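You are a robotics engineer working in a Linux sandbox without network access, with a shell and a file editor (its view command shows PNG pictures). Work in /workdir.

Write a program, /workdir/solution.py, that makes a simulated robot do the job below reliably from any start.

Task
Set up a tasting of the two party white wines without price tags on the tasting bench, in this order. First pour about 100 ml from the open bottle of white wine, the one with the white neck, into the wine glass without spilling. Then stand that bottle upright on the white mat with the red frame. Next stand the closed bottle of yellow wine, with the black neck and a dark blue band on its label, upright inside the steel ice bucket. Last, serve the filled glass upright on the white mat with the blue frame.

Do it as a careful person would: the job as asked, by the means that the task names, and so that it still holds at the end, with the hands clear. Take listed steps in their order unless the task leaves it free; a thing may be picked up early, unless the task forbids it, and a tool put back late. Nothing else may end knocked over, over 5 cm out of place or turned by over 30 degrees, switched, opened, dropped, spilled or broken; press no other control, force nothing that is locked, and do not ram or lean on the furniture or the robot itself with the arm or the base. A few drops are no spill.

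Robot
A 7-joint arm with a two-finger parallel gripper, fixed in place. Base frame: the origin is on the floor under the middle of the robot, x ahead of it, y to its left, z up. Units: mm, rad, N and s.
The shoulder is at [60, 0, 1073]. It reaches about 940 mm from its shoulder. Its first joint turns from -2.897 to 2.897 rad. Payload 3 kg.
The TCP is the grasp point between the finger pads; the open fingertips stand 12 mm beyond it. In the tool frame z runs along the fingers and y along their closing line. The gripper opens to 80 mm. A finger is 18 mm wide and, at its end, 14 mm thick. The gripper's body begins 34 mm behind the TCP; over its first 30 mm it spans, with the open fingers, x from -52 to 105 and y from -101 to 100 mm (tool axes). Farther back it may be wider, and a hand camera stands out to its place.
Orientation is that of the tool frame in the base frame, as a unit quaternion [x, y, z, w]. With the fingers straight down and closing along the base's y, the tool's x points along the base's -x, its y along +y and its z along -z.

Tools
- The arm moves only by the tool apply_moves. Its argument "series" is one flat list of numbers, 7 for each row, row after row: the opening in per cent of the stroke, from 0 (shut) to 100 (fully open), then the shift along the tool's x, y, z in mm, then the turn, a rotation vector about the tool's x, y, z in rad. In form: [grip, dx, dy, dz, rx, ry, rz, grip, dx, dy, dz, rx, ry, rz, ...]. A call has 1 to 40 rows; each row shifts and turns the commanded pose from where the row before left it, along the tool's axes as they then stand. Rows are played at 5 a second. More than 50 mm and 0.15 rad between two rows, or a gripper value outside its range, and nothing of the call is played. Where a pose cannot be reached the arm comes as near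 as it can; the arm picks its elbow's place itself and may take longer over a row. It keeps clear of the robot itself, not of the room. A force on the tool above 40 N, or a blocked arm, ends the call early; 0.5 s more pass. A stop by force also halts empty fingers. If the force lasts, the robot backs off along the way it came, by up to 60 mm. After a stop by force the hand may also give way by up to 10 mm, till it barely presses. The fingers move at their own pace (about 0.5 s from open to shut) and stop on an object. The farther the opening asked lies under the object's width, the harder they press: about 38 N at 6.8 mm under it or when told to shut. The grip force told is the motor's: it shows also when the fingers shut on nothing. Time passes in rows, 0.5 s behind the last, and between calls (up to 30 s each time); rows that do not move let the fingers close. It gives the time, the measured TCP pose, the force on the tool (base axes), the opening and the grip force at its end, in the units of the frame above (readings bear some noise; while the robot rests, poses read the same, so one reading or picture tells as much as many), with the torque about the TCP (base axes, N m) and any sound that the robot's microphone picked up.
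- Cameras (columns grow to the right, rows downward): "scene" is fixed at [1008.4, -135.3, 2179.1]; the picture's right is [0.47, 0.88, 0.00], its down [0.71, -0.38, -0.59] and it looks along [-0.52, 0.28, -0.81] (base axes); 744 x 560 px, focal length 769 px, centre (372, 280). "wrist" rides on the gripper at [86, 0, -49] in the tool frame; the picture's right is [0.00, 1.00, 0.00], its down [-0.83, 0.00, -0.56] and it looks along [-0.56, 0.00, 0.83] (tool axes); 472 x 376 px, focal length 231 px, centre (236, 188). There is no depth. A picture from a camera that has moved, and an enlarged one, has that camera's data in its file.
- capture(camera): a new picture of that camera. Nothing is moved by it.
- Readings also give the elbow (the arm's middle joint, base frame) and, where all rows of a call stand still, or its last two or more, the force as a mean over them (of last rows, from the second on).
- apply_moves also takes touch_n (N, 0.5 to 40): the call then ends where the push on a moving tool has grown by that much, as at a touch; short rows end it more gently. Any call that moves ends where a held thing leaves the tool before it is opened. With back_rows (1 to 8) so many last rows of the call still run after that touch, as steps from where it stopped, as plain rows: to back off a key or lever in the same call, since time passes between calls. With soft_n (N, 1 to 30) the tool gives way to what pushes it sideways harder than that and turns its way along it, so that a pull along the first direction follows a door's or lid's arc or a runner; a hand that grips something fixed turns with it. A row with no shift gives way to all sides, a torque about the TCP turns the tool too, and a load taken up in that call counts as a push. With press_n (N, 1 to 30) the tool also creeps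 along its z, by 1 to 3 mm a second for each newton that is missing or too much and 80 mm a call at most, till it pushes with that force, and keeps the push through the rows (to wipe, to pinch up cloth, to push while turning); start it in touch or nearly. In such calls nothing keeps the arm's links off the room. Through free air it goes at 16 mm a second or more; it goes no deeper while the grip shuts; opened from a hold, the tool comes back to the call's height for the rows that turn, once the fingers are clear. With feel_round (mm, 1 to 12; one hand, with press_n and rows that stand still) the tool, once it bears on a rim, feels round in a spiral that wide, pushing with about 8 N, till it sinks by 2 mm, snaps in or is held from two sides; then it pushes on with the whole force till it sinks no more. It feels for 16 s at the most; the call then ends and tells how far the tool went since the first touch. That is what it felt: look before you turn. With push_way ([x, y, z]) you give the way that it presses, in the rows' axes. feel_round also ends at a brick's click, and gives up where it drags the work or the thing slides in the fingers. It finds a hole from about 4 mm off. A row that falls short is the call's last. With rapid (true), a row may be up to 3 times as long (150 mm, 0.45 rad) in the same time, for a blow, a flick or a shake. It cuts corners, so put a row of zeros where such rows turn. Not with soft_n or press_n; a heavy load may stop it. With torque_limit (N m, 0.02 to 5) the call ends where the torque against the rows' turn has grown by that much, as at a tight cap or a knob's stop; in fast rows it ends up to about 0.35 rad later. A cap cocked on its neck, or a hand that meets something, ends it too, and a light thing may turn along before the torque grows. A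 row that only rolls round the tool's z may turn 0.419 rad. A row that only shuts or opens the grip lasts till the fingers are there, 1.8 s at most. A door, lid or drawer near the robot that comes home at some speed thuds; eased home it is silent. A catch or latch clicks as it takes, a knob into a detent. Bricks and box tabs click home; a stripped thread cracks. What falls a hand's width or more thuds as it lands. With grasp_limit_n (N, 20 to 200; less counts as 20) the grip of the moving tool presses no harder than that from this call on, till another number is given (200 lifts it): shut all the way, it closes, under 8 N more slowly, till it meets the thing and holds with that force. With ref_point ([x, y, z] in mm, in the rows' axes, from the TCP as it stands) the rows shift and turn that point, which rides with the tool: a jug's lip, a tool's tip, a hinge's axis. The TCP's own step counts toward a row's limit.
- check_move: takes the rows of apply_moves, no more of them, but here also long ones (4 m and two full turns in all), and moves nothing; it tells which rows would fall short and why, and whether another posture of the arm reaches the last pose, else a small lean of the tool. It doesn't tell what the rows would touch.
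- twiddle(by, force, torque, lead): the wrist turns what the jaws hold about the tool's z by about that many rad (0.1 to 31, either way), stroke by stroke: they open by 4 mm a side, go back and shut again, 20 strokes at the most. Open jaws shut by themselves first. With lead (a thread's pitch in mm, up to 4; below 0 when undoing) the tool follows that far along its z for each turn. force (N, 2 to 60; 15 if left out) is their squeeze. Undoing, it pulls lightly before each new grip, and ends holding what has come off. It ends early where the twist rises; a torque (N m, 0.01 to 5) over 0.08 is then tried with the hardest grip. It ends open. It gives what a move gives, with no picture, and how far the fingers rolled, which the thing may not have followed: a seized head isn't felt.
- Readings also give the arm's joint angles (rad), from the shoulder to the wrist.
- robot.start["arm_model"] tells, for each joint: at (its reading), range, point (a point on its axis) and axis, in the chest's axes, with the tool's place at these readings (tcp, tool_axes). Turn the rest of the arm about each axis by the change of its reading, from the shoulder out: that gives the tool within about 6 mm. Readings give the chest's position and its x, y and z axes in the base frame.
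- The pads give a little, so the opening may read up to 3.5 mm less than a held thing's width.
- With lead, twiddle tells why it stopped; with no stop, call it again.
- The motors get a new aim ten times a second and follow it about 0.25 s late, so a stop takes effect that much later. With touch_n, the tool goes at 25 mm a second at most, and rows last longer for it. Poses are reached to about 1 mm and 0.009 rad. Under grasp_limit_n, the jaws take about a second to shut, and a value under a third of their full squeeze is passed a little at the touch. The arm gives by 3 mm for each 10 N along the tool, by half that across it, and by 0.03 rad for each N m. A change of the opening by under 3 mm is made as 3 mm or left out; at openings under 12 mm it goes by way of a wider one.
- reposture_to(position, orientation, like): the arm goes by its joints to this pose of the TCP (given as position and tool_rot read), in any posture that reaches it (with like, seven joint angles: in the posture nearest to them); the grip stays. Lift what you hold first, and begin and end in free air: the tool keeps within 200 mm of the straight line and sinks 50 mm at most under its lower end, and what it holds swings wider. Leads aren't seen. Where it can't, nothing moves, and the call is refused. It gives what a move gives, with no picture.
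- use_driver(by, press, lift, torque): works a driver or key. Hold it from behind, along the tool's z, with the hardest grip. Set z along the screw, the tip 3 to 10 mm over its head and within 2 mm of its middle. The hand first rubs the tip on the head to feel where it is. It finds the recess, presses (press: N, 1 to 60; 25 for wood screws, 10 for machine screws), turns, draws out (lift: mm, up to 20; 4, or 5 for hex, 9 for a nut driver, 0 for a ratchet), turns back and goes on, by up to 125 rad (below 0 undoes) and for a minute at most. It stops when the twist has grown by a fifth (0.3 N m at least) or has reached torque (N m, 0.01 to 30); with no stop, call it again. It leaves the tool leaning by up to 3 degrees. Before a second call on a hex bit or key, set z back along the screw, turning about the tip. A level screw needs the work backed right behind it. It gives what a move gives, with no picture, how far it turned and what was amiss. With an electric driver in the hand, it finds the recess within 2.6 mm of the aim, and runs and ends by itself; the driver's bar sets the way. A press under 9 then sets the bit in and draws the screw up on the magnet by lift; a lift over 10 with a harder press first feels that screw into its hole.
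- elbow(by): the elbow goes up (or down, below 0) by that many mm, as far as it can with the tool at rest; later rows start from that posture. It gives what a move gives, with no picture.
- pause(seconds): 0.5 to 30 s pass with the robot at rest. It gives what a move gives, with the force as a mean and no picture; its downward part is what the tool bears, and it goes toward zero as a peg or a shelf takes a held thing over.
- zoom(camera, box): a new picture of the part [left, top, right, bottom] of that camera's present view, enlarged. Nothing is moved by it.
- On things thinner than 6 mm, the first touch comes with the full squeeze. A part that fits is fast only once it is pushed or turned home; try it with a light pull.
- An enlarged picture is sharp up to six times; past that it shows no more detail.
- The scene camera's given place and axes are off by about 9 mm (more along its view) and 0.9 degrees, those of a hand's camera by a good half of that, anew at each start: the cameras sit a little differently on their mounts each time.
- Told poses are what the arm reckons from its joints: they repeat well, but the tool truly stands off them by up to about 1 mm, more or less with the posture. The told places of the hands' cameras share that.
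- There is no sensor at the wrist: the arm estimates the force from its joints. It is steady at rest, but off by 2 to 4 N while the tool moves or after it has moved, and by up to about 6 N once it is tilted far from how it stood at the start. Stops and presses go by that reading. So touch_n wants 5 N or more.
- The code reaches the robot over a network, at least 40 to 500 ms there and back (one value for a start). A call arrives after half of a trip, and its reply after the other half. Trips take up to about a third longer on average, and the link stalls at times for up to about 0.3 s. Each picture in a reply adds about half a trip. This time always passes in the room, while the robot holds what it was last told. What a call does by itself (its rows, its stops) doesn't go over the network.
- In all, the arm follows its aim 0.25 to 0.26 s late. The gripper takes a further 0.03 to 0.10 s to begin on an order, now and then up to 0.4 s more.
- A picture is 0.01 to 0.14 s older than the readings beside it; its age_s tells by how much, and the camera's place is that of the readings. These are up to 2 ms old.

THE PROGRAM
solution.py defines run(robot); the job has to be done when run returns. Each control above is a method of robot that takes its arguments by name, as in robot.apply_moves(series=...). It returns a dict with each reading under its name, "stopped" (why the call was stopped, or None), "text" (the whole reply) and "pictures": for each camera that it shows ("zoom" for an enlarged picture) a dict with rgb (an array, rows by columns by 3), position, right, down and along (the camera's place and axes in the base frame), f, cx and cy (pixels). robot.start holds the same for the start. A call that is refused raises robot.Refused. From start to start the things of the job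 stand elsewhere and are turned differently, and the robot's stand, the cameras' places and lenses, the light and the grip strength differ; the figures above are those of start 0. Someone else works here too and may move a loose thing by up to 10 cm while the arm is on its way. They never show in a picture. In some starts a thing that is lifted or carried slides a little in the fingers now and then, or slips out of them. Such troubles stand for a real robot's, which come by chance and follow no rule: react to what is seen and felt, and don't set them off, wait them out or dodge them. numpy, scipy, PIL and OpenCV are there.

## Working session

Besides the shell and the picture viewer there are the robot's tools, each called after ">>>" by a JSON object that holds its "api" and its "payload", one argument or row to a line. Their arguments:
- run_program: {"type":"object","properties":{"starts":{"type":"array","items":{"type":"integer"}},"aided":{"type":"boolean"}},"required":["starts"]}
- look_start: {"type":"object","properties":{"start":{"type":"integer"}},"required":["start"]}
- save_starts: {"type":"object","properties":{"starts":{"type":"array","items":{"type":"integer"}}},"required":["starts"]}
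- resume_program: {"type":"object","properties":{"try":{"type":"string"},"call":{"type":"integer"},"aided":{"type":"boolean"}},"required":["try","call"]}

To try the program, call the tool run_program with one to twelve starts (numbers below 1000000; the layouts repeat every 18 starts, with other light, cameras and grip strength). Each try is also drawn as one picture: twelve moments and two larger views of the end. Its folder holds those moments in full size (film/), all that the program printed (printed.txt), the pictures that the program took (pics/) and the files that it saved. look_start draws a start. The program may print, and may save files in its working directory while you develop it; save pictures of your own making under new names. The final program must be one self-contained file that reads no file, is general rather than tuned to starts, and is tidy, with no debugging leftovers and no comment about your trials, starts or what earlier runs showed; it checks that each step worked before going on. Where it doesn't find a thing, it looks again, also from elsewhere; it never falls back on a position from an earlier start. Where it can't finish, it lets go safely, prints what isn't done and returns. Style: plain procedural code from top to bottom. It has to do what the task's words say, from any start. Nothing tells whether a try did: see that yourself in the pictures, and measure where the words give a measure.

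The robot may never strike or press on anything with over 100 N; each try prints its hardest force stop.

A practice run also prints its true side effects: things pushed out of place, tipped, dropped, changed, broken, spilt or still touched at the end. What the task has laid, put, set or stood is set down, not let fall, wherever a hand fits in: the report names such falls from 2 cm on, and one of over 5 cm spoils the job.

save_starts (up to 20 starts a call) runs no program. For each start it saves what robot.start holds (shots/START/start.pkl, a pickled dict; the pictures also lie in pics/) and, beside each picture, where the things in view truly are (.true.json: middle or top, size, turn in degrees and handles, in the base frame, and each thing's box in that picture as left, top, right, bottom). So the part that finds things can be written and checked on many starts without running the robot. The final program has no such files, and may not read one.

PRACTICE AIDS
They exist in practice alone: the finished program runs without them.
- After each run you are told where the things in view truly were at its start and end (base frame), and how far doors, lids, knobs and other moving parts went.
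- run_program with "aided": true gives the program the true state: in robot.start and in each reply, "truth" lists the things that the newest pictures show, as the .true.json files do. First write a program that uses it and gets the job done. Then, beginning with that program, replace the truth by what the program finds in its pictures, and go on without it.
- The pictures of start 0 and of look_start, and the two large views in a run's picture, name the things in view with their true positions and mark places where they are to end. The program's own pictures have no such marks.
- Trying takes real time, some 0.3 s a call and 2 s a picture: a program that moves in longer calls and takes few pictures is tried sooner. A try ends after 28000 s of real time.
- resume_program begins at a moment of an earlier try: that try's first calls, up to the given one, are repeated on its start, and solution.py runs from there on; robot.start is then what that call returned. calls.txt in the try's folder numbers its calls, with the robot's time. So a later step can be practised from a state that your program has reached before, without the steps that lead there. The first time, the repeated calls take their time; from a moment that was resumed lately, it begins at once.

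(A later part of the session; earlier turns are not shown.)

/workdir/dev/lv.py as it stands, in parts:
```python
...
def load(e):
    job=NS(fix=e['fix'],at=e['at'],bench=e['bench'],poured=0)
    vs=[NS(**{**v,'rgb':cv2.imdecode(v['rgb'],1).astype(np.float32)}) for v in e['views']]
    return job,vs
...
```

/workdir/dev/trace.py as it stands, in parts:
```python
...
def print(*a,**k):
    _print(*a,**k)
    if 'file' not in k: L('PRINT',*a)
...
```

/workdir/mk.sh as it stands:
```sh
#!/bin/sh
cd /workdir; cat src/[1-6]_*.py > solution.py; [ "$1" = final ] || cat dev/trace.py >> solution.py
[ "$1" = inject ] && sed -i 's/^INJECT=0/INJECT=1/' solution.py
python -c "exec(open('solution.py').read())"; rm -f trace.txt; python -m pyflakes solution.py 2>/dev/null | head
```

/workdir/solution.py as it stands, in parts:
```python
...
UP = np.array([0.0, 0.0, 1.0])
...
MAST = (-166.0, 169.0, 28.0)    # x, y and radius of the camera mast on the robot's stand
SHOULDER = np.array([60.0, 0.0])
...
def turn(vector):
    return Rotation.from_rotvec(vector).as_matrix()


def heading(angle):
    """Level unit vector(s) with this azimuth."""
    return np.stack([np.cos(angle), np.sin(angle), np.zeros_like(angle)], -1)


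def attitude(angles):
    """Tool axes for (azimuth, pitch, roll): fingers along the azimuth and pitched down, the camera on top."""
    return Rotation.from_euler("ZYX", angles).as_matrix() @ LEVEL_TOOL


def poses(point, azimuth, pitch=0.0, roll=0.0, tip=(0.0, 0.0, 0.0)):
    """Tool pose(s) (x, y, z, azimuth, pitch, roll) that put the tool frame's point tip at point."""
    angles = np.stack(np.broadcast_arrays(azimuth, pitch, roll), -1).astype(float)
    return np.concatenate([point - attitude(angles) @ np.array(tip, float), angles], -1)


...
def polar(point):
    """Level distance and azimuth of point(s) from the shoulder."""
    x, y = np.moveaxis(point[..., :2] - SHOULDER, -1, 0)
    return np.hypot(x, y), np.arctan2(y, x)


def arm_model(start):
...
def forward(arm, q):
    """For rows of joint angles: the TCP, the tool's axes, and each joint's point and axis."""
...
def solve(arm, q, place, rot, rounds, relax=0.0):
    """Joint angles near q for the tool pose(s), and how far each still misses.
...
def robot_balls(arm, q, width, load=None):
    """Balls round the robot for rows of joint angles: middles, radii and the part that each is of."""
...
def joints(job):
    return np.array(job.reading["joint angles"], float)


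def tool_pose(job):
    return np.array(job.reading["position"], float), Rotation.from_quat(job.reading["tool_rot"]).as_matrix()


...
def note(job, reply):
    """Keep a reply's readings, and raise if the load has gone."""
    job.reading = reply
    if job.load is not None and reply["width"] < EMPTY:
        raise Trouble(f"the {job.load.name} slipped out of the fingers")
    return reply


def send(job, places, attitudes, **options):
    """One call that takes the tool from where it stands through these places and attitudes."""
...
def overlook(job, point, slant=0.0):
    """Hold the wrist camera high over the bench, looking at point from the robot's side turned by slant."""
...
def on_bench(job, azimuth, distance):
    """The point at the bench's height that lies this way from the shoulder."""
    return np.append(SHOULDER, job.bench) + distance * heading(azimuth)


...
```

```bash
cd /workdir && cat > dev/rp.py <<'E'
import pickle,numpy as np
exec(open('solution.py').read())
np.set_printoptions(precision=2,suppress=True,linewidth=200)
s=pickle.load(open('shots/134/start.pkl','rb')); arm=arm_model(s); q0=np.array(s['joint angles'])
job=SimpleNamespace(arm=arm,bench=930.)
point=np.array([236,528,930.]); slant=-1.1
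psi = polar(point)[1] + slant
out = point[:2] - SHOULDER - 170 * heading(psi)[:2]
out *= np.clip(np.linalg.norm(out), 330, 470) / np.linalg.norm(out)
pose = poses(np.append(SHOULDER + out, job.bench + 460), psi + np.pi, np.pi / 2)
bearing = polar(pose)[1]
seed = np.array([[bearing, -0.2, 0, 1.7, 0, 1.7, (bearing - psi + np.pi) % (2 * np.pi) - np.pi]])
q1=solve(job.arm, seed, pose[None, :3], attitude(pose[None, 3:]), 20)[0][0]
print(pose,q1)
Q=np.linspace(q0,q1,13); P,A,pts,_=forward(arm,Q); m,r,parts=robot_balls(arm,Q,80)
for k in range(13):
    print(Q[k],P[k].round(),np.array(polar(P[k])),'z-axis',A[k][:,2],'mast %.0f'%(np.linalg.norm(m[k,:,:2]-MAST[:2],axis=1)-r-MAST[2]).min(),'low',(m[k,:,2]-r)[parts=='hand'].min().round(), 'elbow',pts[k,3].round())
E
python dev/rp.py; grep -h -A1 -B1 REFUSED runs/027_start117/trace.txt | cut -c1-200
```

```text
[  67.37  469.94 1390.      3.29    1.57    0.  ] [ 1.55 -0.12 -0.    1.37  0.    1.89  1.41]
[ 0.9   0.97  2.18  1.35 -0.98  2.2  -3.64] [-141.  465. 1346.] [506.26   1.98] z-axis [-0. -0. -1.] mast 115 low 1332.0 elbow [ 152.  226. 1290.]
[ 0.96  0.88  2.    1.35 -0.9   2.17 -3.22] [-172.  467. 1303.] [521.22   2.03] z-axis [ 0.11 -0.07 -0.99] mast 105 low 1290.0 elbow [ 126.  224. 1301.]
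[ 1.01  0.79  1.82  1.35 -0.82  2.15 -2.8 ] [-189.  470. 1266.] [531.58   2.06] z-axis [ 0.21 -0.12 -0.97] mast 100 low 1248.0 elbow [ 104.  220. 1310.]
[ 1.07  0.7   1.64  1.35 -0.74  2.12 -2.38] [-193.  474. 1235.] [537.72   2.06] z-axis [ 0.29 -0.17 -0.94] mast 97 low 1210.0 elbow [  84.  214. 1319.]
[ 1.12  0.61  1.45  1.35 -0.66  2.1  -1.96] [-187.  481. 1213.] [540.52   2.04] z-axis [ 0.34 -0.22 -0.91] mast 92 low 1181.0 elbow [  68.  205. 1327.]
[ 1.17  0.52  1.27  1.36 -0.57  2.07 -1.54] [-172.  489. 1202.] [540.88   2.01] z-axis [ 0.37 -0.25 -0.89] mast 86 low 1168.0 elbow [  56.  194. 1336.]
[ 1.23  0.43  1.09  1.36 -0.49  2.05 -1.12] [-150.  497. 1202.] [539.37   1.97] z-axis [ 0.37 -0.28 -0.89] mast 81 low 1172.0 elbow [  46.  180. 1345.]
[ 1.28  0.34  0.91  1.36 -0.41  2.02 -0.7 ] [-123.  504. 1213.] [536.05   1.92] z-axis [ 0.35 -0.29 -0.89] mast 77 low 1192.0 elbow [  40.  164. 1355.]
[ 1.34  0.24  0.73  1.36 -0.33  2.   -0.28] [ -92.  508. 1234.] [530.45   1.86] z-axis [ 0.31 -0.28 -0.91] mast 74 low 1219.0 elbow [  38.  145. 1365.]
[ 1.39  0.15  0.55  1.36 -0.25  1.97  0.14] [ -57.  508. 1265.] [521.74   1.8 ] z-axis [ 0.25 -0.25 -0.94] mast 71 low 1242.0 elbow [  39.  124. 1375.]
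[ 1.45  0.06  0.36  1.36 -0.16  1.94  0.56] [ -19.  503. 1303.] [509.02   1.73] z-axis [ 0.18 -0.19 -0.97] mast 72 low 1279.0 elbow [  43.   99. 1384.]
[ 1.5  -0.03  0.18  1.37 -0.08  1.92  0.98] [  22.  490. 1346.] [491.72   1.65] z-axis [ 0.09 -0.11 -0.99] mast 81 low 1326.0 elbow [  50.   73. 1391.]
[ 1.55 -0.12 -0.    1.37  0.    1.89  1.41] [  67.  470. 1390.] [470.     1.56] z-axis [-0. -0. -1.] mast 101 low 1377.0 elbow [  61.   44. 1397.]
# 31 repos 0 t 25.9 [456.7, 339.9, 1394.7] F [-0.4, -2.1, 2.3] T [0.22, -0.14, -0.12] w 80.1 0.0 q [1.136, -0.19, -0.12, 1.639, -0.826, 1.569, -1.442] 
# 32 reposture_to REFUSED it found no way there; nothing moved
# 33 apply 24 t 31.3 [366.8, 479.1, 1439.1] F [-1.4, -3.1, 4.4] T [0.08, 0.09, -0.3] w 80.1 0.0 q [1.173, -0.265, 0.091, 1.923, -1.588, 1.162, -1.478] 
--
# 257 repos 0 t 241.5 [486.5, 299.6, 1397.8] F [0.0, -2.2, 2.3] T [0.18, -0.1, -0.1] w 63.6 0.0 q [0.859, -0.188, 0.038, 1.637, -0.806, 1.557, -0.756] 
# 258 reposture_to REFUSED it found no way there; nothing moved
# 259 apply 24 t 246.9 [367.5, 478.6, 1440.0] F [-0.7, -3.5, 4.1] T [0.04, 0.12, -0.21] w 63.6 0.0 q [0.963, -0.276, 0.26, 1.923, -1.546, 1.112, -1.47] 
```

```bash
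cd /workdir && ./mk.sh final; cat >> solution.py <<'E'

def run(robot):
    np.set_printoptions(precision=2,suppress=True)
    job = SimpleNamespace(robot=robot, reading=robot.start, arm=arm_model(robot.start), pose=None, opening=80.0, load=None,bench=930.)
    def show(w): print(w,job.reading['time_s'],job.reading['position'],job.reading['joint angles'],job.reading['elbow'],job.reading['stopped'],job.reading['text'].split('\n')[-1][:150])
    show('start')
    note(job,robot.elbow(by=200)); show('elbow')
    try:
        overlook(job,np.array([236,528,930.]),-1.1); show('over')
        overlook(job,np.array([236,528,930.]),0); show('over')
    except Trouble as e: print(e); show('fail')
E
```

```text
(no output)
```

>>> {"api": "run_program", "payload": {
  "starts": [134,1004,1049],
  "aided": true
}}

```text
start 134: the program ran to its end; ended at 9 s after 5 calls; force stops 0; side effects: none; picture: runs/038_start134/film.png
truly, at the start (base frame, mm): white wine bottle middle [47.0, 518.0, 1076.0], turned 153.0 degrees; wine glass middle [143.0, 595.0, 1032.0], turned 122.0 degrees; beer mat middle [274.0, 682.0, 931.0], turned -87.0 degrees; white wine bottle middle [308.0, 233.0, 1078.0], turned 131.0 degrees; ice bucket top [501.0, 362.0, 934.0], turned 135.0 degrees; beer mat middle [199.0, 375.0, 931.0], turned -48.0 degrees
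truly, at the end (base frame, mm): white wine bottle middle [47.0, 518.0, 1076.0], turned 153.0 degrees; wine glass middle [143.0, 595.0, 1032.0], turned 122.0 degrees; beer mat middle [274.0, 682.0, 931.0], turned -87.0 degrees; white wine bottle middle [308.0, 233.0, 1078.0], turned 131.0 degrees; ice bucket top [501.0, 362.0, 934.0], turned 135.0 degrees; beer mat middle [199.0, 375.0, 931.0], turned -48.0 degrees
start 0.0 [-140.8, 464.7, 1344.8] [0.902, 0.972, 2.182, 1.347, -0.983, 2.199, -3.643] [152.2, 226.0, 1289.9] None chest axes: [[1.0, 0.0, 0.0], [0.0, 1.0, 0.0], [0.0, 0.0, 1.0]]
elbow 0.9 [-140.8, 464.7, 1344.8] [0.902, 0.972, 2.182, 1.347, -0.983, 2.199, -3.643] [152.2, 226.0, 1289.9] None chest axes: [[1.0, 0.0, 0.0], [0.0, 1.0, 0.0], [0.0, 0.0, 1.0]]
the arm could not change its posture
fail 9.4 [-198.7, 476.3, 1355.2] [1.801, 0.723, 1.377, 0.436, -1.192, 2.555, -2.625] [-68.9, 197.0, 1299.9] None chest axes: [[1.0, 0.0, 0.0], [0.0, 1.0, 0.0], [0.0, 0.0, 1.0]]

start 1004: the program ran to its end; ended at 8 s after 4 calls; force stops 0; side effects: none; picture: runs/038_start1004/film.png
truly, at the start (base frame, mm): white wine bottle middle [115.0, 593.0, 1076.0], turned 80.0 degrees; wine glass middle [188.0, 482.0, 1032.0], turned -16.0 degrees; beer mat middle [296.0, 716.0, 931.0], turned -154.0 degrees; white wine bottle middle [563.0, 194.0, 1078.0], turned -97.0 degrees; ice bucket top [610.0, 426.0, 934.0], turned 135.0 degrees; beer mat middle [401.0, 486.0, 931.0], turned 120.0 degrees
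truly, at the end (base frame, mm): white wine bottle middle [115.0, 593.0, 1076.0], turned 80.0 degrees; wine glass middle [188.0, 482.0, 1032.0], turned -16.0 degrees; beer mat middle [296.0, 716.0, 931.0], turned -154.0 degrees; white wine bottle middle [563.0, 194.0, 1078.0], turned -97.0 degrees; ice bucket top [610.0, 426.0, 934.0], turned 135.0 degrees; beer mat middle [401.0, 486.0, 931.0], turned 120.0 degrees
start 0.0 [-90.3, 552.0, 1346.1] [1.468, 0.194, 0.45, 1.117, -0.087, 1.848, 1.887] [38.0, 137.0, 1369.2] None chest axes: [[1.0, 0.0, 0.0], [0.0, 1.0, 0.0], [0.0, 0.0, 1.0]]
elbow 0.9 [-90.2, 552.1, 1346.1] [1.468, 0.194, 0.45, 1.117, -0.087, 1.848, 1.887] [38.0, 137.0, 1369.2] None chest axes: [[1.0, 0.0, 0.0], [0.0, 1.0, 0.0], [0.0, 0.0, 1.0]]
over 3.1 [66.5, 471.0, 1389.5] [1.489, -0.115, 0.061, 1.363, 0.005, 1.895, 1.4] [59.1, 46.0, 1396.2] None chest axes: [[1.0, 0.0, 0.0], [0.0, 1.0, 0.0], [0.0, 0.0, 1.0]]
over 7.5 [182.2, 366.8, 1390.4] [1.208, -0.377, 0.026, 1.625, 0.014, 1.894, -0.016] [44.0, -35.9, 1397.0] None chest axes: [[1.0, 0.0, 0.0], [0.0, 1.0, 0.0], [0.0, 0.0, 1.0]]

start 1049: the program ran to its end; ended at 6 s after 4 calls; force stops 0; side effects: none; picture: runs/038_start1049/film.png
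truly, at the start (base frame, mm): white wine bottle middle [227.0, 592.0, 1076.0], turned -12.0 degrees; wine glass middle [383.0, 553.0, 1032.0], turned -136.0 degrees; beer mat middle [403.0, 711.0, 931.0], turned 125.0 degrees; white wine bottle middle [538.0, 197.0, 1078.0], turned -134.0 degrees; ice bucket top [648.0, 393.0, 934.0], turned 135.0 degrees; beer mat middle [443.0, 443.0, 931.0], turned -5.0 degrees
truly, at the end (base frame, mm): white wine bottle middle [227.0, 592.0, 1076.0], turned -12.0 degrees; wine glass middle [383.0, 553.0, 1032.0], turned -136.0 degrees; beer mat middle [403.0, 711.0, 931.0], turned 125.0 degrees; white wine bottle middle [538.0, 197.0, 1078.0], turned -134.0 degrees; ice bucket top [648.0, 393.0, 934.0], turned 135.0 degrees; beer mat middle [443.0, 443.0, 931.0], turned -5.0 degrees
start 0.0 [4.8, 485.3, 1393.0] [2.126, -0.056, -0.417, 1.278, -0.023, 1.915, 1.702] [58.0, 67.0, 1392.9] None chest axes: [[1.0, 0.0, 0.0], [0.0, 1.0, 0.0], [0.0, 0.0, 1.0]]
elbow 0.8 [4.8, 485.3, 1393.0] [2.126, -0.056, -0.417, 1.278, -0.023, 1.915, 1.702] [58.0, 67.0, 1392.9] None chest axes: [[1.0, 0.0, 0.0], [0.0, 1.0, 0.0], [0.0, 0.0, 1.0]]
over 2.6 [67.0, 470.0, 1390.2] [1.51, -0.119, 0.038, 1.365, 0.01, 1.895, 1.401] [60.1, 44.1, 1397.1] None chest axes: [[1.0, 0.0, 0.0], [0.0, 1.0, 0.0], [0.0, 0.0, 1.0]]
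over 6.1 [182.4, 367.0, 1390.2] [1.204, -0.377, 0.03, 1.625, 0.014, 1.892, -0.014] [44.3, -36.0, 1396.8] None chest axes: [[1.0, 0.0, 0.0], [0.0, 1.0, 0.0], [0.0, 0.0, 1.0]]
```

```bash
cd /workdir && ./mk.sh final; cat >> solution.py <<'E'

def come_forward(job):
    """Swing the hand high to the front, away from the mast, and roll the wrist to the middle of its range."""
    place, axes = tool_pose(job)
    distance, bearing = polar(place)
    shares = (1 - np.cos(np.linspace(0, np.pi, 36)[1:])) / 2
    swing = np.clip(bearing, -1.0, 1.0) - bearing
    roll = job.arm.range[6].mean() - joints(job)[6]
    places = [on_bench(job, bearing + share * swing, distance + share * (400 - distance))
              + UP * (place[2] - job.bench + share * (job.bench + 460 - place[2])) for share in shares]
    note(job, send(job, places, [turn(UP * share * (swing - roll)) @ axes for share in shares]))

def run(robot):
    np.set_printoptions(precision=2,suppress=True)
    job = SimpleNamespace(robot=robot, reading=robot.start, arm=arm_model(robot.start), pose=None, opening=80.0, load=None,bench=930.)
    def show(w): print(w,job.reading['time_s'],job.reading['position'],job.reading['joint angles'],job.reading['elbow'],job.reading['stopped'])
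    show('start')
    come_forward(job); show('front')
    rp=robot.reposture_to
    class R:
        Refused=robot.Refused
        def apply_moves(s,**k): r=robot.apply_moves(**k); print('  fallback',r['position'],r['joint angles']); return r
        def reposture_to(s,**k): r=rp(**k); print('  rp',r['position'],r['joint angles']); return r
    job.robot=R()
    try:
        overlook(job,np.array([236,528,930.]),-1.1); show('over')
        overlook(job,np.array([236,528,930.]),0); show('over')
    except Trouble as e: print(e); show('fail')
E
```

```text
(no output)
```

>>> {"api": "run_program", "payload": {
  "starts": [134,1004],
  "aided": true
}}

```text
start 134: the program crashed; ended at 0 s after 1 calls; force stops 0; side effects: none; picture: runs/039_start134/film.png
truly, at the start (base frame, mm): white wine bottle middle [47.0, 518.0, 1076.0], turned 153.0 degrees; wine glass middle [143.0, 595.0, 1032.0], turned 122.0 degrees; beer mat middle [274.0, 682.0, 931.0], turned -87.0 degrees; white wine bottle middle [308.0, 233.0, 1078.0], turned 131.0 degrees; ice bucket top [501.0, 362.0, 934.0], turned 135.0 degrees; beer mat middle [199.0, 375.0, 931.0], turned -48.0 degrees
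truly, at the end (base frame, mm): white wine bottle middle [47.0, 518.0, 1076.0], turned 153.0 degrees; wine glass middle [143.0, 595.0, 1032.0], turned 122.0 degrees; beer mat middle [274.0, 682.0, 931.0], turned -87.0 degrees; white wine bottle middle [308.0, 233.0, 1078.0], turned 131.0 degrees; ice bucket top [501.0, 362.0, 934.0], turned 135.0 degrees; beer mat middle [199.0, 375.0, 931.0], turned -48.0 degrees
start 0.0 [-140.8, 464.7, 1344.8] [0.902, 0.972, 2.182, 1.347, -0.983, 2.199, -3.643] [152.2, 226.0, 1289.9] None
Traceback (most recent call last):
  File "solution.py", line 1270, in run
    come_forward(job); show('front')
    ~~~~~~~~~~~~^^^^^
  File "solution.py", line 1263, in come_forward
    note(job, send(job, places, [turn(UP * share * (swing - roll)) @ axes for share in shares]))
              ~~~~^^^^^^^^^^^^^^^^^^^^^^^^^^^^^^^^^^^^^^^^^^^^^^^^^^^^^^^^^^^^^^^^^^^^^^^^^^^^^
  File "solution.py", line 807, in send
    return job.robot.apply_moves(series=series, **options)
           ~~~~~~~~~~~~~~~~~~~~~^^^^^^^^^^^^^^^^^^^^^^^^^^
Refused: row 13 steps farther than a row can; nothing moved

start 1004: the program ran to its end; ended at 16 s after 5 calls; force stops 0; side effects: none; picture: runs/039_start1004/film.png
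truly, at the start (base frame, mm): white wine bottle middle [115.0, 593.0, 1076.0], turned 80.0 degrees; wine glass middle [188.0, 482.0, 1032.0], turned -16.0 degrees; beer mat middle [296.0, 716.0, 931.0], turned -154.0 degrees; white wine bottle middle [563.0, 194.0, 1078.0], turned -97.0 degrees; ice bucket top [610.0, 426.0, 934.0], turned 135.0 degrees; beer mat middle [401.0, 486.0, 931.0], turned 120.0 degrees
truly, at the end (base frame, mm): white wine bottle middle [115.0, 593.0, 1076.0], turned 80.0 degrees; wine glass middle [188.0, 482.0, 1032.0], turned -16.0 degrees; beer mat middle [296.0, 716.0, 931.0], turned -154.0 degrees; white wine bottle middle [563.0, 194.0, 1078.0], turned -97.0 degrees; ice bucket top [610.0, 426.0, 934.0], turned 135.0 degrees; beer mat middle [401.0, 486.0, 931.0], turned 120.0 degrees
start 0.0 [-90.3, 552.0, 1346.1] [1.468, 0.194, 0.45, 1.117, -0.087, 1.848, 1.887] [38.0, 137.0, 1369.2] None
front 7.6 [275.9, 337.0, 1389.8] [1.115, -0.342, -0.084, 1.593, -0.026, 1.885, -0.803] [54.0, -28.0, 1398.2] None
  rp [185.0, 416.9, 1392.3] [1.274, -0.229, 0.007, 1.477, -0.002, 1.894, 0.291]
  rp [67.4, 469.8, 1389.9] [1.403, -0.12, 0.134, 1.367, 0.017, 1.895, 1.395]
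over 12.2 [67.4, 469.8, 1389.9] [1.403, -0.12, 0.134, 1.367, 0.017, 1.895, 1.395] [56.0, 43.8, 1397.2] None
  rp [129.5, 422.7, 1392.6] [1.283, -0.248, 0.099, 1.494, 0.017, 1.895, 0.688]
  rp [182.0, 366.2, 1390.5] [1.255, -0.377, -0.003, 1.625, -0.002, 1.894, 0.0]
over 15.8 [182.0, 366.2, 1390.5] [1.255, -0.377, -0.003, 1.625, -0.002, 1.894, 0.0] [48.0, -38.0, 1396.9] None
```

```bash
cd /workdir && sed -i 's|    shares = (1 - np.cos(np.linspace(0, np.pi, 36)\[1:\])) / 2|    shares = np.linspace(0, 1, 36)[1:]|' solution.py; grep -c "np.linspace(0, 1, 36)" solution.py
```

```text
1
```

>>> {"api": "run_program", "payload": {
  "starts": [134],
  "aided": true
}}

```text
start 134: the program ran to its end; ended at 19 s after 5 calls; force stops 0; side effects: none; picture: runs/040_start134/film.png
truly, at the start (base frame, mm): white wine bottle middle [47.0, 518.0, 1076.0], turned 153.0 degrees; wine glass middle [143.0, 595.0, 1032.0], turned 122.0 degrees; beer mat middle [274.0, 682.0, 931.0], turned -87.0 degrees; white wine bottle middle [308.0, 233.0, 1078.0], turned 131.0 degrees; ice bucket top [501.0, 362.0, 934.0], turned 135.0 degrees; beer mat middle [199.0, 375.0, 931.0], turned -48.0 degrees
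truly, at the end (base frame, mm): white wine bottle middle [47.0, 518.0, 1076.0], turned 153.0 degrees; wine glass middle [143.0, 595.0, 1032.0], turned 122.0 degrees; beer mat middle [274.0, 682.0, 931.0], turned -87.0 degrees; white wine bottle middle [308.0, 233.0, 1078.0], turned 131.0 degrees; ice bucket top [501.0, 362.0, 934.0], turned 135.0 degrees; beer mat middle [199.0, 375.0, 931.0], turned -48.0 degrees
truly, parts that move: ice bucket handle turns from 93 (shut) to -93 (open) degrees: 93 at the start, 93 to 93 on the way, 93 at the end
start 0.0 [-140.8, 464.7, 1344.8] [0.902, 0.972, 2.182, 1.347, -0.983, 2.199, -3.643] [152.2, 226.0, 1289.9] None
front 7.5 [276.5, 337.0, 1390.1] [-0.511, 0.813, 2.367, 1.534, -0.658, 2.138, -0.806] [253.0, -41.9, 1333.1] None
  rp [124.4, 505.8, 1348.0] [1.513, 0.588, -0.021, 0.4, -0.161, 2.594, -0.016]
  rp [67.1, 469.9, 1390.0] [1.559, -0.119, -0.002, 1.365, -0.005, 1.895, 1.408]
over 15.2 [67.1, 469.9, 1390.0] [1.559, -0.119, -0.002, 1.365, -0.005, 1.895, 1.408] [61.0, 45.1, 1397.1] None
  rp [132.6, 421.9, 1392.7] [1.429, -0.248, -0.021, 1.494, -0.007, 1.895, 0.705]
  rp [182.3, 366.3, 1389.9] [1.206, -0.379, 0.028, 1.627, 0.014, 1.892, -0.012]
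over 18.8 [182.3, 366.3, 1389.9] [1.206, -0.379, 0.028, 1.627, 0.014, 1.892, -0.012] [43.0, -37.1, 1397.1] None
```

```bash
cd /workdir && sed -i 's|distance + share \* (400 - distance)|distance + share * (490 - distance)|; s|    come_forward(job); show(.front.)|    come_forward(job); show("front"); note(job,robot.elbow(by=200)); show("elbow"); print(job.reading["text"][-200:])|' solution.py; tail -32 solution.py | grep -c "490\|elbow(by"
```

```text
2
```

>>> {"api": "run_program", "payload": {
  "starts": [134,1021,11],
  "aided": true
}}

```text
start 134: the program ran to its end; ended at 18 s after 7 calls; force stops 0; side effects: none; picture: runs/041_start134/film.png
truly, at the start (base frame, mm): white wine bottle middle [47.0, 518.0, 1076.0], turned 153.0 degrees; wine glass middle [143.0, 595.0, 1032.0], turned 122.0 degrees; beer mat middle [274.0, 682.0, 931.0], turned -87.0 degrees; white wine bottle middle [308.0, 233.0, 1078.0], turned 131.0 degrees; ice bucket top [501.0, 362.0, 934.0], turned 135.0 degrees; beer mat middle [199.0, 375.0, 931.0], turned -48.0 degrees
truly, at the end (base frame, mm): white wine bottle middle [47.0, 518.0, 1076.0], turned 153.0 degrees; wine glass middle [143.0, 595.0, 1032.0], turned 122.0 degrees; beer mat middle [274.0, 682.0, 931.0], turned -87.0 degrees; white wine bottle middle [308.0, 233.0, 1078.0], turned 131.0 degrees; ice bucket top [501.0, 362.0, 934.0], turned 135.0 degrees; beer mat middle [199.0, 375.0, 931.0], turned -48.0 degrees
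truly, parts that move: ice bucket handle turns from 93 (shut) to -93 (open) degrees: 93 at the start, 93 to 93 on the way, 93 at the end
start 0.0 [-140.8, 464.7, 1344.8] [0.902, 0.972, 2.182, 1.347, -0.983, 2.199, -3.643] [152.2, 226.0, 1289.9] None
front 7.5 [324.3, 412.4, 1389.6] [-0.218, 0.693, 2.053, 1.239, -0.731, 2.121, -0.939] [244.0, 34.1, 1340.1] None
elbow 8.9 [324.3, 412.8, 1390.5] [-0.635, 0.267, 1.918, 1.286, -0.265, 1.927, -1.25] [150.9, 29.1, 1385.1] None
27, -1.25]
elbow: [150.9, 29.1, 1385.1]
out of reach, approached as far as the arm can: row 1
chest position: [-0.2, 0.0, 1073.2]
chest axes: [[1.0, 0.0, 0.0001], [0.0, 1.0, 0.0], [-0.0001, 0.0, 1.0]]
  rp [233.0, 487.2, 1343.8] [0.164, 0.202, 1.281, 1.23, -0.241, 1.981, -0.321]
  rp [134.5, 499.9, 1349.1] [0.773, 0.031, 0.707, 1.292, -0.103, 1.939, 0.529]
  rp [67.2, 470.1, 1390.2] [1.475, -0.115, 0.07, 1.361, 0.01, 1.901, 1.4]
over 14.8 [67.2, 470.1, 1390.2] [1.475, -0.115, 0.07, 1.361, 0.01, 1.901, 1.4] [59.0, 45.9, 1396.1] None
  rp [131.3, 423.2, 1392.1] [1.316, -0.244, 0.07, 1.492, 0.016, 1.897, 0.695]
  rp [182.5, 367.0, 1389.6] [1.281, -0.377, -0.024, 1.628, -0.005, 1.89, 0.003]
over 18.2 [182.5, 367.0, 1389.6] [1.281, -0.377, -0.024, 1.628, -0.005, 1.89, 0.003] [51.0, -39.0, 1397.0] None

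start 1021: the program ran to its end; ended at 16 s after 6 calls; force stops 0; side effects: none; picture: runs/041_start1021/film.png
truly, at the start (base frame, mm): white wine bottle middle [81.0, 571.0, 1076.0], turned 25.0 degrees; wine glass middle [426.0, 493.0, 1032.0], turned -76.0 degrees; beer mat middle [352.0, 636.0, 931.0], turned 51.0 degrees; white wine bottle middle [607.0, 91.0, 1078.0], turned -8.0 degrees; beer mat middle [378.0, 280.0, 931.0], turned -41.0 degrees
truly, at the end (base frame, mm): white wine bottle middle [81.0, 571.0, 1076.0], turned 25.0 degrees; wine glass middle [426.0, 493.0, 1032.0], turned -76.0 degrees; beer mat middle [352.0, 636.0, 931.0], turned 51.0 degrees; white wine bottle middle [607.0, 91.0, 1078.0], turned -8.0 degrees; beer mat middle [378.0, 280.0, 931.0], turned -41.0 degrees
truly, parts that move: ice bucket handle turns from 93 (shut) to -93 (open) degrees: 93 at the start, 93 to 93 on the way, 93 at the end
start 0.0 [-5.9, 336.6, 1463.6] [2.115, -0.354, -0.216, 1.356, -0.094, 2.129, 1.857] [92.8, -20.1, 1396.8] None
front 7.5 [324.4, 411.3, 1390.7] [2.239, -0.127, -1.117, 1.279, -0.113, 1.918, -0.792] [121.0, 43.0, 1391.2] None
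elbow 8.4 [324.1, 411.6, 1390.7] [2.239, -0.127, -1.114, 1.281, -0.115, 1.918, -0.789] [121.0, 43.0, 1391.2] None
, 1.918, -0.789]
elbow: [121.0, 43.0, 1391.2]
out of reach, approached as far as the arm can: row 1
chest position: [-0.1, -0.1, 1073.1]
chest axes: [[1.0, 0.0, 0.0], [0.0, 1.0, 0.0], [0.0, 0.0, 1.0]]
  rp [199.7, 452.3, 1399.7] [1.805, -0.12, -0.476, 1.326, -0.049, 1.902, 0.298]
  rp [67.6, 469.6, 1390.3] [1.557, -0.122, -0.002, 1.368, -0.003, 1.892, 1.408]
over 12.9 [67.6, 469.6, 1390.3] [1.557, -0.122, -0.002, 1.368, -0.003, 1.892, 1.408] [60.9, 44.0, 1397.0] None
  rp [131.7, 421.8, 1393.2] [1.431, -0.248, -0.023, 1.494, -0.009, 1.897, 0.71]
  rp [182.6, 366.9, 1390.2] [1.206, -0.377, 0.03, 1.625, 0.012, 1.894, -0.014]
over 16.3 [182.6, 366.9, 1390.2] [1.206, -0.377, 0.03, 1.625, 0.012, 1.894, -0.014] [44.0, -36.0, 1397.0] None

start 11: the program ran to its end; ended at 18 s after 6 calls; force stops 0; side effects: none; picture: runs/041_start11/film.png
truly, at the start (base frame, mm): white wine bottle middle [604.0, 240.0, 1076.0], turned 114.0 degrees; wine glass middle [508.0, 131.0, 1032.0], turned 169.0 degrees; beer mat middle [705.0, 310.0, 931.0], turned -85.0 degrees; white wine bottle middle [496.0, -295.0, 1078.0], turned -14.0 degrees; beer mat middle [560.0, -49.0, 931.0], turned 75.0 degrees
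truly, at the end (base frame, mm): white wine bottle middle [604.0, 240.0, 1076.0], turned 114.0 degrees; wine glass middle [508.0, 131.0, 1032.0], turned 169.0 degrees; beer mat middle [705.0, 310.0, 931.0], turned -85.0 degrees; white wine bottle middle [496.0, -295.0, 1078.0], turned -14.0 degrees; beer mat middle [560.0, -49.0, 931.0], turned 75.0 degrees
start 0.0 [385.6, -217.0, 1432.9] [-0.288, -0.286, -0.215, 1.4, -0.066, 2.021, -0.524] [44.1, -13.0, 1398.9] None
front 7.8 [468.1, -272.1, 1390.5] [-0.284, -0.049, -0.288, 1.279, -0.016, 1.911, -0.843] [113.9, -40.0, 1392.0] None
elbow 8.9 [468.0, -272.0, 1390.6] [-0.284, -0.049, -0.288, 1.279, -0.016, 1.911, -0.843] [113.9, -40.0, 1393.0] None
, 1.911, -0.843]
elbow: [113.9, -40.0, 1393.0]
out of reach, approached as far as the arm can: row 1
chest position: [-0.0, 0.1, 1072.9]
chest axes: [[1.0, 0.0, 0.0], [0.0, 1.0, 0.0], [0.0, 0.0, 1.0]]
  rp [485.7, 222.2, 1390.6] [0.463, -0.082, 0.016, 1.321, 0.003, 1.904, 0.269]
  rp [67.1, 469.8, 1390.5] [1.477, -0.117, 0.07, 1.361, 0.007, 1.901, 1.398]
over 14.4 [67.1, 469.8, 1390.5] [1.477, -0.117, 0.07, 1.361, 0.007, 1.901, 1.398] [58.2, 44.8, 1395.9] None
  rp [130.5, 422.0, 1392.8] [1.318, -0.251, 0.07, 1.497, 0.014, 1.892, 0.689]
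  rp [182.5, 367.0, 1389.9] [1.286, -0.374, -0.026, 1.621, -0.009, 1.897, 0.007]
over 18.2 [182.5, 367.0, 1389.9] [1.286, -0.374, -0.026, 1.621, -0.009, 1.897, 0.007] [50.9, -38.4, 1397.0] None
```

```bash
cd /workdir && for d in runs/02[0179]_*; do [ -f $d/trace.txt ] && awk -v d=${d##*/} '/^>> (pick|pour|put|touch_down)/{printf "%s", substr($2,1,2)=="pi"?"|":substr($2,2,1)=="o"?"P":substr($2,1,1)=="t"?"t":"u"} /^   load/{printf "%s", /True/?"+":"-"} END{print " " d}' $d/trace.txt; done; cat dev/ml.py | head -40
```

```text
|P+++uu+++P|u+++P|u+++P|u+++P 020_start100
|P+++u+++P|u+++P|u+++P 020_start101
|P+++u+++P|u+++P|u+++P 020_start102
|P+++u-++P|u+++P|u++++P 020_start103
|P+++u+++P|u+++++++++u+++-P|u-++P|u++-P|u++++P 020_start104
|P+++u+++P|u++++P|u+++P 020_start105
|P+++u+++P|u+++P|u+++P 020_start106
|P+++u+++P|u+++P|u+++P|u+++P 020_start107
|P+++u+++P|u+++P|u+++P|u+++P 020_start108
|P+++u+++P|u+++P|u+++P 020_start109
|P--+u+-+P|u+++P|u-+-P|u+++P 020_start110
|P+++u+++P|||u+++P|u+++P 020_start111
||P+++u++++P|u+++P|u+++P|u+++P 021_start72
||P+++u+++P|uu+++P|u+++P||u+++P|u+++P 021_start74
|P++++u+++P|||u+++P||u++++P 021_start75
||P-++u+-+P||u++++P||u++++P 021_start76
|P+++u+++P|u+++P||u+++P 021_start78
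|P++++u+++P|u+++P|u+++P|u+++P 021_start80
|||P++++u+++P||u++++P|u+++P 021_start82
|P++++u+++P||u+++P||u++++P 021_start83
|Pu---+P|P--+u--+P|u+++P|u++++P|u+++P 021_start86
|P+++u+++P|u++|u+++P|u++++P|u++++P 021_start89
|+P+-+u-++P|+u+++P|+u+++P 027_start103
|+P+++u+++P|+u+++P|+u+++P 027_start106
|+P-++u+++P|-u---P|+u+++P 027_start113
|+P+++u++++P|-u-+-P|+u+++P 027_start117
|+P+++u+++P|+u+++P|+u+++P 027_start119
|+P|+P+++u+++P|+u+++P|+u+++P 027_start121
|+P+++u+++P|-u-+-P|+u+++P|+u+++P 029_start125
|+P+++u+++P|+u+++P|+u+++P 029_start133
 029_start134
# replay measure_load on logged views against truth
import sys; sys.path.insert(0,'dev'); from lv import *
H={'open bottle':146.5,'closed bottle':148,'glass':102.5}
def cases(pats):
    for d in sorted(sum([glob.glob(f'runs/{a}_start*') for a in pats],[])):
        run=d[5:]
        for e in views(run):
            if e['load'] and e['name']==e['load']['name'] and e['reach']==40 and e['views'] and e['name'] in e['truth']:
                yield run,e
def prep(e):
    job,vs=load(e); job.reading=e['reading']; job.load=NS(**e['load']); n=e['name']
    job.load.grasp={115:BODY,243:NECK,67:STEM}[job.load.grasp.height]
    R=Rotation.from_quat(e['reading']['tool_rot']).as_matrix(); true=R.T@(e['truth'][n][0]-e['reading']['position'])
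    return job,vs,true,R
if __name__=='__main__':
    out=[]
    for run,e in cases(sys.argv[2:]):
        job,vs,true,R=prep(e); measure_load.__globals__['close_ups']=lambda *a:vs
        ok=measure_load(job); mid=job.load.foot+H[e['name']]*job.load.axis
        out.append((run[2:3]+run[9:],e['n'],e['name'][0]+str(job.load.grasp.height),ok,float((true-mid)@job.load.axis),abs(R[2,1])>.5))
    pickle.dump(out,open(sys.argv[1],'wb'))
```

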